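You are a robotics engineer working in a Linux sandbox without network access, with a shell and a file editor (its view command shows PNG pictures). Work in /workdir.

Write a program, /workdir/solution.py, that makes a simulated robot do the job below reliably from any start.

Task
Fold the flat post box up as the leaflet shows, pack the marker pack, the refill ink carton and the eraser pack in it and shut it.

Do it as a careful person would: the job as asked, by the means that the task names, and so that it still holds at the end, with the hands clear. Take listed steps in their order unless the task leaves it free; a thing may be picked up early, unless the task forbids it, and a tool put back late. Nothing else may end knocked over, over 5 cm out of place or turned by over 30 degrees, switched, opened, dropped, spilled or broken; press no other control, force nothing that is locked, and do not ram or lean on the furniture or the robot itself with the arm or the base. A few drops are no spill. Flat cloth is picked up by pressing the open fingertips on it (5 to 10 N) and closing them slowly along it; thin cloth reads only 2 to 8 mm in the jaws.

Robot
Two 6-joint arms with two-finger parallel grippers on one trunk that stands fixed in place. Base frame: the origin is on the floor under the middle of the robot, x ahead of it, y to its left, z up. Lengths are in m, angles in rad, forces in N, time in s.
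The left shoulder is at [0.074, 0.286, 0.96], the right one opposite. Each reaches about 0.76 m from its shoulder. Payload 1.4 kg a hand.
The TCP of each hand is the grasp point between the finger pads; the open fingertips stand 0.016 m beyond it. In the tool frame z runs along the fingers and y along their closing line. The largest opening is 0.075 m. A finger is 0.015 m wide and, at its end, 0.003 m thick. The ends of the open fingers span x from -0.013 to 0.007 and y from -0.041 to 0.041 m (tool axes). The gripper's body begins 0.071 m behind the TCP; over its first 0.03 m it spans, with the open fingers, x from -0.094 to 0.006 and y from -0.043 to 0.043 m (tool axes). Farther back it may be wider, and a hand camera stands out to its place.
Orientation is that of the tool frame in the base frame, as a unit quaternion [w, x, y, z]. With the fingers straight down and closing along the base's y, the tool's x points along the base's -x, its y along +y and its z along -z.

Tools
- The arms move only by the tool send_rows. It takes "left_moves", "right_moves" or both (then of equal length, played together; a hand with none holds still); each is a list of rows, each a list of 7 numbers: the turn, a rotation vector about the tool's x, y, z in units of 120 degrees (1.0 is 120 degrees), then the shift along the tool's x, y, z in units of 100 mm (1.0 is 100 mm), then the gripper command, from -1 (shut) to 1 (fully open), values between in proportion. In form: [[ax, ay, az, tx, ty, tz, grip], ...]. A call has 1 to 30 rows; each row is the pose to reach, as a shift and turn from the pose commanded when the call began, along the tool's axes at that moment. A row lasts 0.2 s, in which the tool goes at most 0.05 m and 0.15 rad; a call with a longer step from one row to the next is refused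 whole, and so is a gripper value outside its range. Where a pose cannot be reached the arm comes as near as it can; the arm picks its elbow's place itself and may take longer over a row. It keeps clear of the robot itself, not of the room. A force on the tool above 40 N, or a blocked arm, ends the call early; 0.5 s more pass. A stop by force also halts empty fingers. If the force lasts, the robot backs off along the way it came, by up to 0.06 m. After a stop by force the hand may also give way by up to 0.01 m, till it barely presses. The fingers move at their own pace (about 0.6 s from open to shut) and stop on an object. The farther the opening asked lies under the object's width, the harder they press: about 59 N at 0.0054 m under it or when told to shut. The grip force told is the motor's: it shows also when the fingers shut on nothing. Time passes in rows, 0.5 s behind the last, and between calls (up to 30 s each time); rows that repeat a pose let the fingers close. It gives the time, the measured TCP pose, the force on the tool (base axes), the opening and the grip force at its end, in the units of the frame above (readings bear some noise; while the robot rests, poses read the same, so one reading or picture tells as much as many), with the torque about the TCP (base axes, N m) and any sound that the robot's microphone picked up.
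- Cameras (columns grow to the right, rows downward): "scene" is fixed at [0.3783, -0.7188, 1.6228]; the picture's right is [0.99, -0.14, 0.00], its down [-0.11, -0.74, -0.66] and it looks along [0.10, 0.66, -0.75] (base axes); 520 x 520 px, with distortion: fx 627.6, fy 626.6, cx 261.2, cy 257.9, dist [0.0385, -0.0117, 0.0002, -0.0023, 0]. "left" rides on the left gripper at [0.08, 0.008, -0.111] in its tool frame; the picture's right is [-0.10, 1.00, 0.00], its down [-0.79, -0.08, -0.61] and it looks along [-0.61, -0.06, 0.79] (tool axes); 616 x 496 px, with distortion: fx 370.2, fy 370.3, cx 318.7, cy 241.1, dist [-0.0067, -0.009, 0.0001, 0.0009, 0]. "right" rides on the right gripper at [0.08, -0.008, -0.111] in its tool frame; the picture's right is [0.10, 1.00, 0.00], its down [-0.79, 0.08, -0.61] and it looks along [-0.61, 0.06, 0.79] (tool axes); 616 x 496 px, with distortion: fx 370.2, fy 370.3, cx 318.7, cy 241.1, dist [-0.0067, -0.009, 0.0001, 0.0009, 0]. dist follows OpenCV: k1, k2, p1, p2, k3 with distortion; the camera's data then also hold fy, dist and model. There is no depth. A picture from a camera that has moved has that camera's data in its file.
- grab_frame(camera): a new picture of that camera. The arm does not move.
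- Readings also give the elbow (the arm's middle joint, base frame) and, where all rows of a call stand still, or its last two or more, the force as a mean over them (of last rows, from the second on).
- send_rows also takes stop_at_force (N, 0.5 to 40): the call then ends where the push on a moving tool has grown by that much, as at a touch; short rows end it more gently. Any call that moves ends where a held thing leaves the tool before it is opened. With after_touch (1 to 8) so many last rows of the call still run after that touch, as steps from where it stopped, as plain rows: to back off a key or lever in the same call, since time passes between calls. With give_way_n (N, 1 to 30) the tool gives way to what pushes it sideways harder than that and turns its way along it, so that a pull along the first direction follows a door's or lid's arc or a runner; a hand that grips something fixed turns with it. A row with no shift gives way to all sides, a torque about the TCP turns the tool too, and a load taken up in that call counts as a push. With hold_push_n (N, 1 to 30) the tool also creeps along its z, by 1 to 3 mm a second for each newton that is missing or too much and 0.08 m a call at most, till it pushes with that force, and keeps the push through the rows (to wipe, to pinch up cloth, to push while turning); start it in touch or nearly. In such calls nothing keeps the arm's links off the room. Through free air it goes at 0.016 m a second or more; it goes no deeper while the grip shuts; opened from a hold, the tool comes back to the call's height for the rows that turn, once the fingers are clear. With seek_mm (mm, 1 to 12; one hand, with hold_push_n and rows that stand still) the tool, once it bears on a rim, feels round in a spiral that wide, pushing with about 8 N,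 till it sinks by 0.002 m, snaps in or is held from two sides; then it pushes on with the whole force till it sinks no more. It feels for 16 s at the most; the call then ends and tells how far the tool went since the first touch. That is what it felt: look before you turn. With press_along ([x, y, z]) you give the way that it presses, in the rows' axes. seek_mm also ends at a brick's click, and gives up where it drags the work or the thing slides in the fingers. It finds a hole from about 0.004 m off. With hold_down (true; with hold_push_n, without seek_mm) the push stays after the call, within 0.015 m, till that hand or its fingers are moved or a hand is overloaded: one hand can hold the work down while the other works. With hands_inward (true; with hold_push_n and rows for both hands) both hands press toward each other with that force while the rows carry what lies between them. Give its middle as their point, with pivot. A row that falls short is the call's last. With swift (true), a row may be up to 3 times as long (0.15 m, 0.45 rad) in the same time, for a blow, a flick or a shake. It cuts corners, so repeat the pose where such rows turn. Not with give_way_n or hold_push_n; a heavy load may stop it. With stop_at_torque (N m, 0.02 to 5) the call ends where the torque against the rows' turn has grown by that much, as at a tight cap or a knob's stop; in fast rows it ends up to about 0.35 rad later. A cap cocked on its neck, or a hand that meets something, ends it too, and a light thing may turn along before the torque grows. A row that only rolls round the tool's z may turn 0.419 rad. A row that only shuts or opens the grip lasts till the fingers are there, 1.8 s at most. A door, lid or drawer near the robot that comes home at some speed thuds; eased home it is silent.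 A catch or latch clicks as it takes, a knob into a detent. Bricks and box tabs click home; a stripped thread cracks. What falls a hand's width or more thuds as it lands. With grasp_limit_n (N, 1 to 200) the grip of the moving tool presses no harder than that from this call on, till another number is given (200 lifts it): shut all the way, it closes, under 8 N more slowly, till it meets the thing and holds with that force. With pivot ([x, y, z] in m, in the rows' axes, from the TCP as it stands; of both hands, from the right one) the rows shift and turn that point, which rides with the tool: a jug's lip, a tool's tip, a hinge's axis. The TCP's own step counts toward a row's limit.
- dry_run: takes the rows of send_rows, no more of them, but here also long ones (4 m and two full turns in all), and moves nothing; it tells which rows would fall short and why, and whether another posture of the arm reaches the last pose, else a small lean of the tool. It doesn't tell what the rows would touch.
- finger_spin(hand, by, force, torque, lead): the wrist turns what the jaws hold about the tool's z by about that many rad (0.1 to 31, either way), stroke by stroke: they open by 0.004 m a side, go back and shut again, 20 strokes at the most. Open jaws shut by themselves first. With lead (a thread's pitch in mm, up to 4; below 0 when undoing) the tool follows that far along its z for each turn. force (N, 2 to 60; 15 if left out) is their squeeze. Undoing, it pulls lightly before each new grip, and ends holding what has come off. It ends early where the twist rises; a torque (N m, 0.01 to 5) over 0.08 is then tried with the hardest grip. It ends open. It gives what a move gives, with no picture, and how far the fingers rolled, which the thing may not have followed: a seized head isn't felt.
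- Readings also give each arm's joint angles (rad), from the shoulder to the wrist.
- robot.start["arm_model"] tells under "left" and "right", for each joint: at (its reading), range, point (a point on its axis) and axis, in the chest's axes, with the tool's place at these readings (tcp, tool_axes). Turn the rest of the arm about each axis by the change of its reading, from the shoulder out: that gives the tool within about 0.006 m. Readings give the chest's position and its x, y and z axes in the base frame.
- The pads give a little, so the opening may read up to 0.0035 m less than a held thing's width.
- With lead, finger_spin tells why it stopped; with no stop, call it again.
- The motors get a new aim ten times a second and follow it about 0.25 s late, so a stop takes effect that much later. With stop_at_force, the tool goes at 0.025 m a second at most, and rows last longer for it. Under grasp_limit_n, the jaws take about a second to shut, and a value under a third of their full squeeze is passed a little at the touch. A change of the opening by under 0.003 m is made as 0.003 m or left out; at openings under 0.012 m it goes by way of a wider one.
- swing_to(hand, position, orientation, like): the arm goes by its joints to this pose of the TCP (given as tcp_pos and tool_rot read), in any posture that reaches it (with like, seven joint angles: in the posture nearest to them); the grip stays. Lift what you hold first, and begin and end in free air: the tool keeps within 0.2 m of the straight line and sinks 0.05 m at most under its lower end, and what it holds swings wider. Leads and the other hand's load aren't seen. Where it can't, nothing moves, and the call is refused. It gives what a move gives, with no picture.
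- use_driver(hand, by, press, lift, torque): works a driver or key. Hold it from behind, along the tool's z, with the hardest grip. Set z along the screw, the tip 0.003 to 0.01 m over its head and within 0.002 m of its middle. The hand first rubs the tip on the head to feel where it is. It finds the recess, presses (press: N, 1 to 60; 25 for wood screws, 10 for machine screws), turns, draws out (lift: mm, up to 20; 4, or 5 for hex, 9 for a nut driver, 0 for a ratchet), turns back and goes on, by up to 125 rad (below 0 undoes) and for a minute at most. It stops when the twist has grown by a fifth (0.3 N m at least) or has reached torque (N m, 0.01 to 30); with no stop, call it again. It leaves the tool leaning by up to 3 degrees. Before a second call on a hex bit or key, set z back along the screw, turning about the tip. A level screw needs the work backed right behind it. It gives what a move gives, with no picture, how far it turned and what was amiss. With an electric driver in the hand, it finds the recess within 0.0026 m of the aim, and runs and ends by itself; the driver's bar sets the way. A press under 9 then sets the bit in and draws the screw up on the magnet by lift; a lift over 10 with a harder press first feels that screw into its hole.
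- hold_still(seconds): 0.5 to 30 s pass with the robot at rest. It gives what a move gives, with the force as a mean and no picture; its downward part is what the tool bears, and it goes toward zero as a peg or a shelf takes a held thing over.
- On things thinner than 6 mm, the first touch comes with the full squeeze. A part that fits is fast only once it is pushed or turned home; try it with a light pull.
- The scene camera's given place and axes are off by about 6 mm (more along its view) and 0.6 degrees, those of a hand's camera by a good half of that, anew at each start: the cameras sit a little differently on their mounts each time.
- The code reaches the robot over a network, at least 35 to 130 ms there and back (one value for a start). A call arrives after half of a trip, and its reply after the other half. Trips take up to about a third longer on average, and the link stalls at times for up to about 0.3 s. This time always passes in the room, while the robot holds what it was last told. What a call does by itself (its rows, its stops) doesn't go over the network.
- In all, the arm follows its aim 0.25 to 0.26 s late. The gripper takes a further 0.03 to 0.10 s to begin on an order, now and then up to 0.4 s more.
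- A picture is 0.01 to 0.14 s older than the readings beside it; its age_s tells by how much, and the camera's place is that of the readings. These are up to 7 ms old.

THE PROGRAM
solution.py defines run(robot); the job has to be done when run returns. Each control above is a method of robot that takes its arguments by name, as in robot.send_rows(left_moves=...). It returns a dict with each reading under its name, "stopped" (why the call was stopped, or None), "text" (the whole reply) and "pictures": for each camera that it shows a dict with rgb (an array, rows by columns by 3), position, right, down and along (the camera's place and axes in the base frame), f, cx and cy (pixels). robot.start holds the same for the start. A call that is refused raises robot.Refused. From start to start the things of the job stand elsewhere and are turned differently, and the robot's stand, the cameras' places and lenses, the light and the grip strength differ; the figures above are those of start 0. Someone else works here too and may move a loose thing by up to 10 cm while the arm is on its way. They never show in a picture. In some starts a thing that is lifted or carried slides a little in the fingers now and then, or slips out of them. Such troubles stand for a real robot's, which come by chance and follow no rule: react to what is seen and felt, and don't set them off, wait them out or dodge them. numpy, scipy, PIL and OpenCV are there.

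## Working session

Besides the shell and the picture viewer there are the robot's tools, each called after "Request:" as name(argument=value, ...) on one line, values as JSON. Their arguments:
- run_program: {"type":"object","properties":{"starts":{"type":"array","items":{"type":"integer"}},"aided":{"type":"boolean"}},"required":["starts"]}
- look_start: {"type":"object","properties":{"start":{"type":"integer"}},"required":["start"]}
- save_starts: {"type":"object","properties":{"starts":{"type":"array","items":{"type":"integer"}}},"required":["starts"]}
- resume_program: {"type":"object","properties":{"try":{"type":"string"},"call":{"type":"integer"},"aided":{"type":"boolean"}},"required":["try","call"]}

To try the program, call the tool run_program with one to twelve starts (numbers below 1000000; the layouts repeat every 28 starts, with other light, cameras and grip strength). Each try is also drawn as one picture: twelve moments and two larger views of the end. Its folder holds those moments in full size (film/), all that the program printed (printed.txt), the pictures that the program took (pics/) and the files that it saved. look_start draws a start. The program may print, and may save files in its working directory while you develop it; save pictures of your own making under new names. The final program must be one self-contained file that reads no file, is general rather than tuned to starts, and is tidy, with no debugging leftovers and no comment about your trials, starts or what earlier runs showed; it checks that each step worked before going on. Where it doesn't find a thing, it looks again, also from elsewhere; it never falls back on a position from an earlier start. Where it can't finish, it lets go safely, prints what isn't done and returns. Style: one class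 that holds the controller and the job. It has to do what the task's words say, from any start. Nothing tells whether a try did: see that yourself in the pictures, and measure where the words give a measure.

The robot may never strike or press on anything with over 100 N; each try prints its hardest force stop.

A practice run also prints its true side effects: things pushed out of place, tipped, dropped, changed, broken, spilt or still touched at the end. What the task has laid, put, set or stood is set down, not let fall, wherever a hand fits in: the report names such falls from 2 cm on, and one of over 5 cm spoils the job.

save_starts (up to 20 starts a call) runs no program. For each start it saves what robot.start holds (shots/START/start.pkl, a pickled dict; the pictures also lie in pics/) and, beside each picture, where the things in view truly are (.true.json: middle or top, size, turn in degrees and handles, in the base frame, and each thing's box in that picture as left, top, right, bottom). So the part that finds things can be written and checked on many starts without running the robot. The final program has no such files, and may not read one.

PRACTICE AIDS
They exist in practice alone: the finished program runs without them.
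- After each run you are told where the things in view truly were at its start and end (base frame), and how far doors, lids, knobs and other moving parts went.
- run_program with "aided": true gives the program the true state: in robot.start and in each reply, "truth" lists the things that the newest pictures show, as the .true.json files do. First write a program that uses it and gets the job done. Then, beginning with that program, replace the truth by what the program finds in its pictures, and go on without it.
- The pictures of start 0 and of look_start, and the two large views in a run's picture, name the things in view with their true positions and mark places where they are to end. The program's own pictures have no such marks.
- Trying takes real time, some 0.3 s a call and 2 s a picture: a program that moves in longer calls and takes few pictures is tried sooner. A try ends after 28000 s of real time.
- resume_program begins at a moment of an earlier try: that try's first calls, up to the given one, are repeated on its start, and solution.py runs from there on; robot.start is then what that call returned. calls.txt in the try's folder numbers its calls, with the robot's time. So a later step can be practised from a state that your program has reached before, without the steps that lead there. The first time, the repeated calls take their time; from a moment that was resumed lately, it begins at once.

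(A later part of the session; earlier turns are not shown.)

Request:
run_program(starts=[88,89,90])

```text
start 88: the program ran to its end; ended at 1328 s after 522 calls; force stops 0; side effects: none; picture: runs/114_start88/film.png
truly, at the start (base frame, m): flat post box middle [0.514, 0.118, 0.741], turned 5.0 degrees; marker pack middle [0.581, -0.189, 0.758], turned -55.0 degrees; flat post box inside top [0.514, 0.12, 0.743], turned 5.0 degrees; refill ink carton middle [0.499, -0.219, 0.76], turned -62.0 degrees; eraser pack middle [0.448, -0.288, 0.757], turned -50.0 degrees; flat post box left side middle [0.398, 0.108, 0.741], turned to 0.0 degrees (shut 90.0, open 0.0); flat post box left front ear middle [0.406, 0.021, 0.741], turned to -0.0 degrees (shut 90.0, open 0.0); flat post box left back ear middle [0.391, 0.193, 0.741], turned to 0.0 degrees (shut 90.0, open 0.0); flat post box left lid wing middle [0.395, 0.278, 0.741], turned to 0.0 degrees (shut 90.0, open 0.0); flat post box front wall middle [0.521, 0.033, 0.741], turned to -0.0 degrees (shut 90.0, open 0.0); flat post box back wall middle [0.506, 0.204, 0.741], turned to -0.0 degrees (shut 90.0, open 0.0); flat post box wall top middle [0.524, 0.006, 0.741], turned to -0.0 degrees (shut 90.0, open 0.0); flat post box inner wall middle [0.526, -0.021, 0.741], turned to -0.0 degrees (shut 90.0, open 0.0); flat post box lid middle [0.499, 0.284, 0.741], turned to -0.0 degrees (shut 90.0, open 0.0); goods work board middle [0.51, -0.236, 0.744], turned -57.0 degrees; flat post box lid flap middle [0.493, 0.36, 0.741], turned to 0.0 degrees (shut 90.0, open 0.0)
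truly, at the end (base frame, m): flat post box middle [0.45, 0.055, 0.741], turned 16.0 degrees; flat post box inside top [0.449, 0.056, 0.743], turned 16.0 degrees; goods work board middle [0.51, -0.236, 0.744], turned -57.0 degrees
truly, parts that move: flat post box left side turns from 90 (shut) to 0 (open) degrees: 0 at the start, 0 to 139.7 on the way, 90.2 at the end; flat post box left front ear turns from 90 (shut) to 0 (open) degrees: -0 at the start, -10.7 to 150.5 on the way, 89.6 at the end; flat post box left back ear turns from 90 (shut) to 0 (open) degrees: 0 at the start, -10.7 to 160.8 on the way, 89.4 at the end; flat post box left lid wing turns from 90 (shut) to 0 (open) degrees: 0 at the start, 0 to 172 on the way, 91.4 at the end; flat post box front wall turns from 90 (shut) to 0 (open) degrees: -0 at the start, -1.7 to 91.3 on the way, 89.5 at the end; flat post box back wall turns from 90 (shut) to 0 (open) degrees: -0 at the start, -0.3 to 90.6 on the way, 87.6 at the end; flat post box wall top turns from 90 (shut) to 0 (open) degrees: -0 at the start, -0.1 to 97 on the way, 81 at the end; flat post box inner wall turns from 90 (shut) to 0 (open) degrees: -0 at the start, -0 to 108.6 on the way, 98.1 at the end
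The box is folded, packed and shut.

start 89: the program ran to its end; ended at 1235 s after 499 calls; force stops 0; side effects: none; picture: runs/114_start89/film.png
truly, at the start (base frame, m): flat post box middle [0.427, 0.128, 0.741], turned -108.0 degrees; marker pack middle [0.42, -0.138, 0.758], turned -13.0 degrees; flat post box inside top [0.429, 0.128, 0.743], turned -108.0 degrees; refill ink carton middle [0.378, -0.215, 0.76], turned -20.0 degrees; eraser pack middle [0.386, -0.3, 0.757], turned -8.0 degrees; goods work board middle [0.398, -0.22, 0.744], turned -15.0 degrees; flat post box wall top middle [0.32, 0.163, 0.741], turned to -0.0 degrees (shut 90.0, open 0.0); flat post box front wall middle [0.346, 0.155, 0.741], turned to -0.0 degrees (shut 90.0, open 0.0); flat post box inner wall middle [0.294, 0.171, 0.741], turned to -0.0 degrees (shut 90.0, open 0.0); flat post box right front ear middle [0.309, 0.045, 0.741], turned to -0.0 degrees (shut 90.0, open 0.0); flat post box right side middle [0.392, 0.018, 0.741], turned to 0.0 degrees (shut 90.0, open 0.0); flat post box right back ear middle [0.473, -0.008, 0.741], turned to 0.0 degrees (shut 90.0, open 0.0); flat post box left front ear middle [0.379, 0.265, 0.741], turned to -0.0 degrees (shut 90.0, open 0.0); flat post box back wall middle [0.509, 0.102, 0.741], turned to -0.0 degrees (shut 90.0, open 0.0); flat post box left side middle [0.463, 0.238, 0.741], turned to 0.0 degrees (shut 90.0, open 0.0); flat post box right lid wing middle [0.556, -0.023, 0.741], turned to 0.0 degrees (shut 90.0, open 0.0)
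truly, at the end (base frame, m): flat post box middle [0.386, 0.035, 0.741], turned -16.0 degrees; flat post box inside top [0.387, 0.037, 0.743], turned -16.0 degrees; goods work board middle [0.398, -0.22, 0.744], turned -15.0 degrees
truly, parts that move: flat post box wall top turns from 90 (shut) to 0 (open) degrees: -0 at the start, -0.1 to 98.1 on the way, 82.7 at the end; flat post box front wall turns from 90 (shut) to 0 (open) degrees: -0 at the start, -5.2 to 90.9 on the way, 89.4 at the end; flat post box inner wall turns from 90 (shut) to 0 (open) degrees: -0 at the start, -0 to 108.2 on the way, 96.4 at the end; flat post box right front ear turns from 90 (shut) to 0 (open) degrees: -0 at the start, -14.3 to 162.6 on the way, 89.6 at the end; flat post box right side turns from 90 (shut) to 0 (open) degrees: 0 at the start, 0 to 141.4 on the way, 90.3 at the end; flat post box right back ear turns from 90 (shut) to 0 (open) degrees: 0 at the start, -14.3 to 154.6 on the way, 89.4 at the end; flat post box left front ear turns from 90 (shut) to 0 (open) degrees: -0 at the start, -77.1 to 150 on the way, 89.6 at the end; flat post box back wall turns from 90 (shut) to 0 (open) degrees: -0 at the start, -1.6 to 90.6 on the way, 87.6 at the end
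The box is folded, packed and shut.

start 90: the program ran to its end; ended at 1193 s after 469 calls; force stops 0; side effects: none; picture: runs/114_start90/film.png
truly, at the start (base frame, m): flat post box middle [0.362, 0.062, 0.741], turned -51.0 degrees; marker pack middle [0.46, -0.301, 0.758], turned -79.0 degrees; flat post box inside top [0.363, 0.064, 0.743], turned -51.0 degrees; refill ink carton middle [0.373, -0.295, 0.76], turned -86.0 degrees; eraser pack middle [0.299, -0.338, 0.757], turned -74.0 degrees; flat post box wall top middle [0.275, -0.009, 0.741], turned to -0.0 degrees (shut 90.0, open 0.0); flat post box inner wall middle [0.254, -0.026, 0.741], turned to -0.0 degrees (shut 90.0, open 0.0); flat post box front wall middle [0.296, 0.008, 0.741], turned to -0.0 degrees (shut 90.0, open 0.0); flat post box right front ear middle [0.368, -0.082, 0.741], turned to -0.0 degrees (shut 90.0, open 0.0); flat post box left front ear middle [0.221, 0.096, 0.741], turned to -0.0 degrees (shut 90.0, open 0.0); flat post box right side middle [0.436, -0.027, 0.741], turned to 0.0 degrees (shut 90.0, open 0.0); flat post box left side middle [0.289, 0.152, 0.741], turned to 0.0 degrees (shut 90.0, open 0.0); flat post box back wall middle [0.428, 0.117, 0.741], turned to -0.0 degrees (shut 90.0, open 0.0); goods work board middle [0.376, -0.315, 0.744], turned -81.0 degrees; flat post box right back ear middle [0.501, 0.027, 0.741], turned to 0.0 degrees (shut 90.0, open 0.0); flat post box left back ear middle [0.355, 0.206, 0.741], turned to 0.0 degrees (shut 90.0, open 0.0)
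truly, at the end (base frame, m): flat post box middle [0.45, -0.015, 0.741], turned 19.0 degrees; goods work board middle [0.376, -0.315, 0.744], turned -81.0 degrees
truly, parts that move: flat post box wall top turns from 90 (shut) to 0 (open) degrees: -0 at the start, -0.1 to 98.2 on the way, 80.2 at the end; flat post box inner wall turns from 90 (shut) to 0 (open) degrees: -0 at the start, -0 to 110 on the way, 98.9 at the end; flat post box front wall turns from 90 (shut) to 0 (open) degrees: -0 at the start, -3.5 to 90.6 on the way, 89.5 at the end; flat post box right front ear turns from 90 (shut) to 0 (open) degrees: -0 at the start, -75.5 to 162.7 on the way, 89.6 at the end; flat post box left front ear turns from 90 (shut) to 0 (open) degrees: -0 at the start, -73.8 to 155.9 on the way, 89.6 at the end; flat post box right side turns from 90 (shut) to 0 (open) degrees: 0 at the start, 0 to 160 on the way, 90.8 at the end; flat post box left side turns from 90 (shut) to 0 (open) degrees: 0 at the start, 0 to 159.5 on the way, 89.8 at the end; flat post box back wall turns from 90 (shut) to 0 (open) degrees: -0 at the start, -1.3 to 90.6 on the way, 87.6 at the end
The box is folded, packed and shut.
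```

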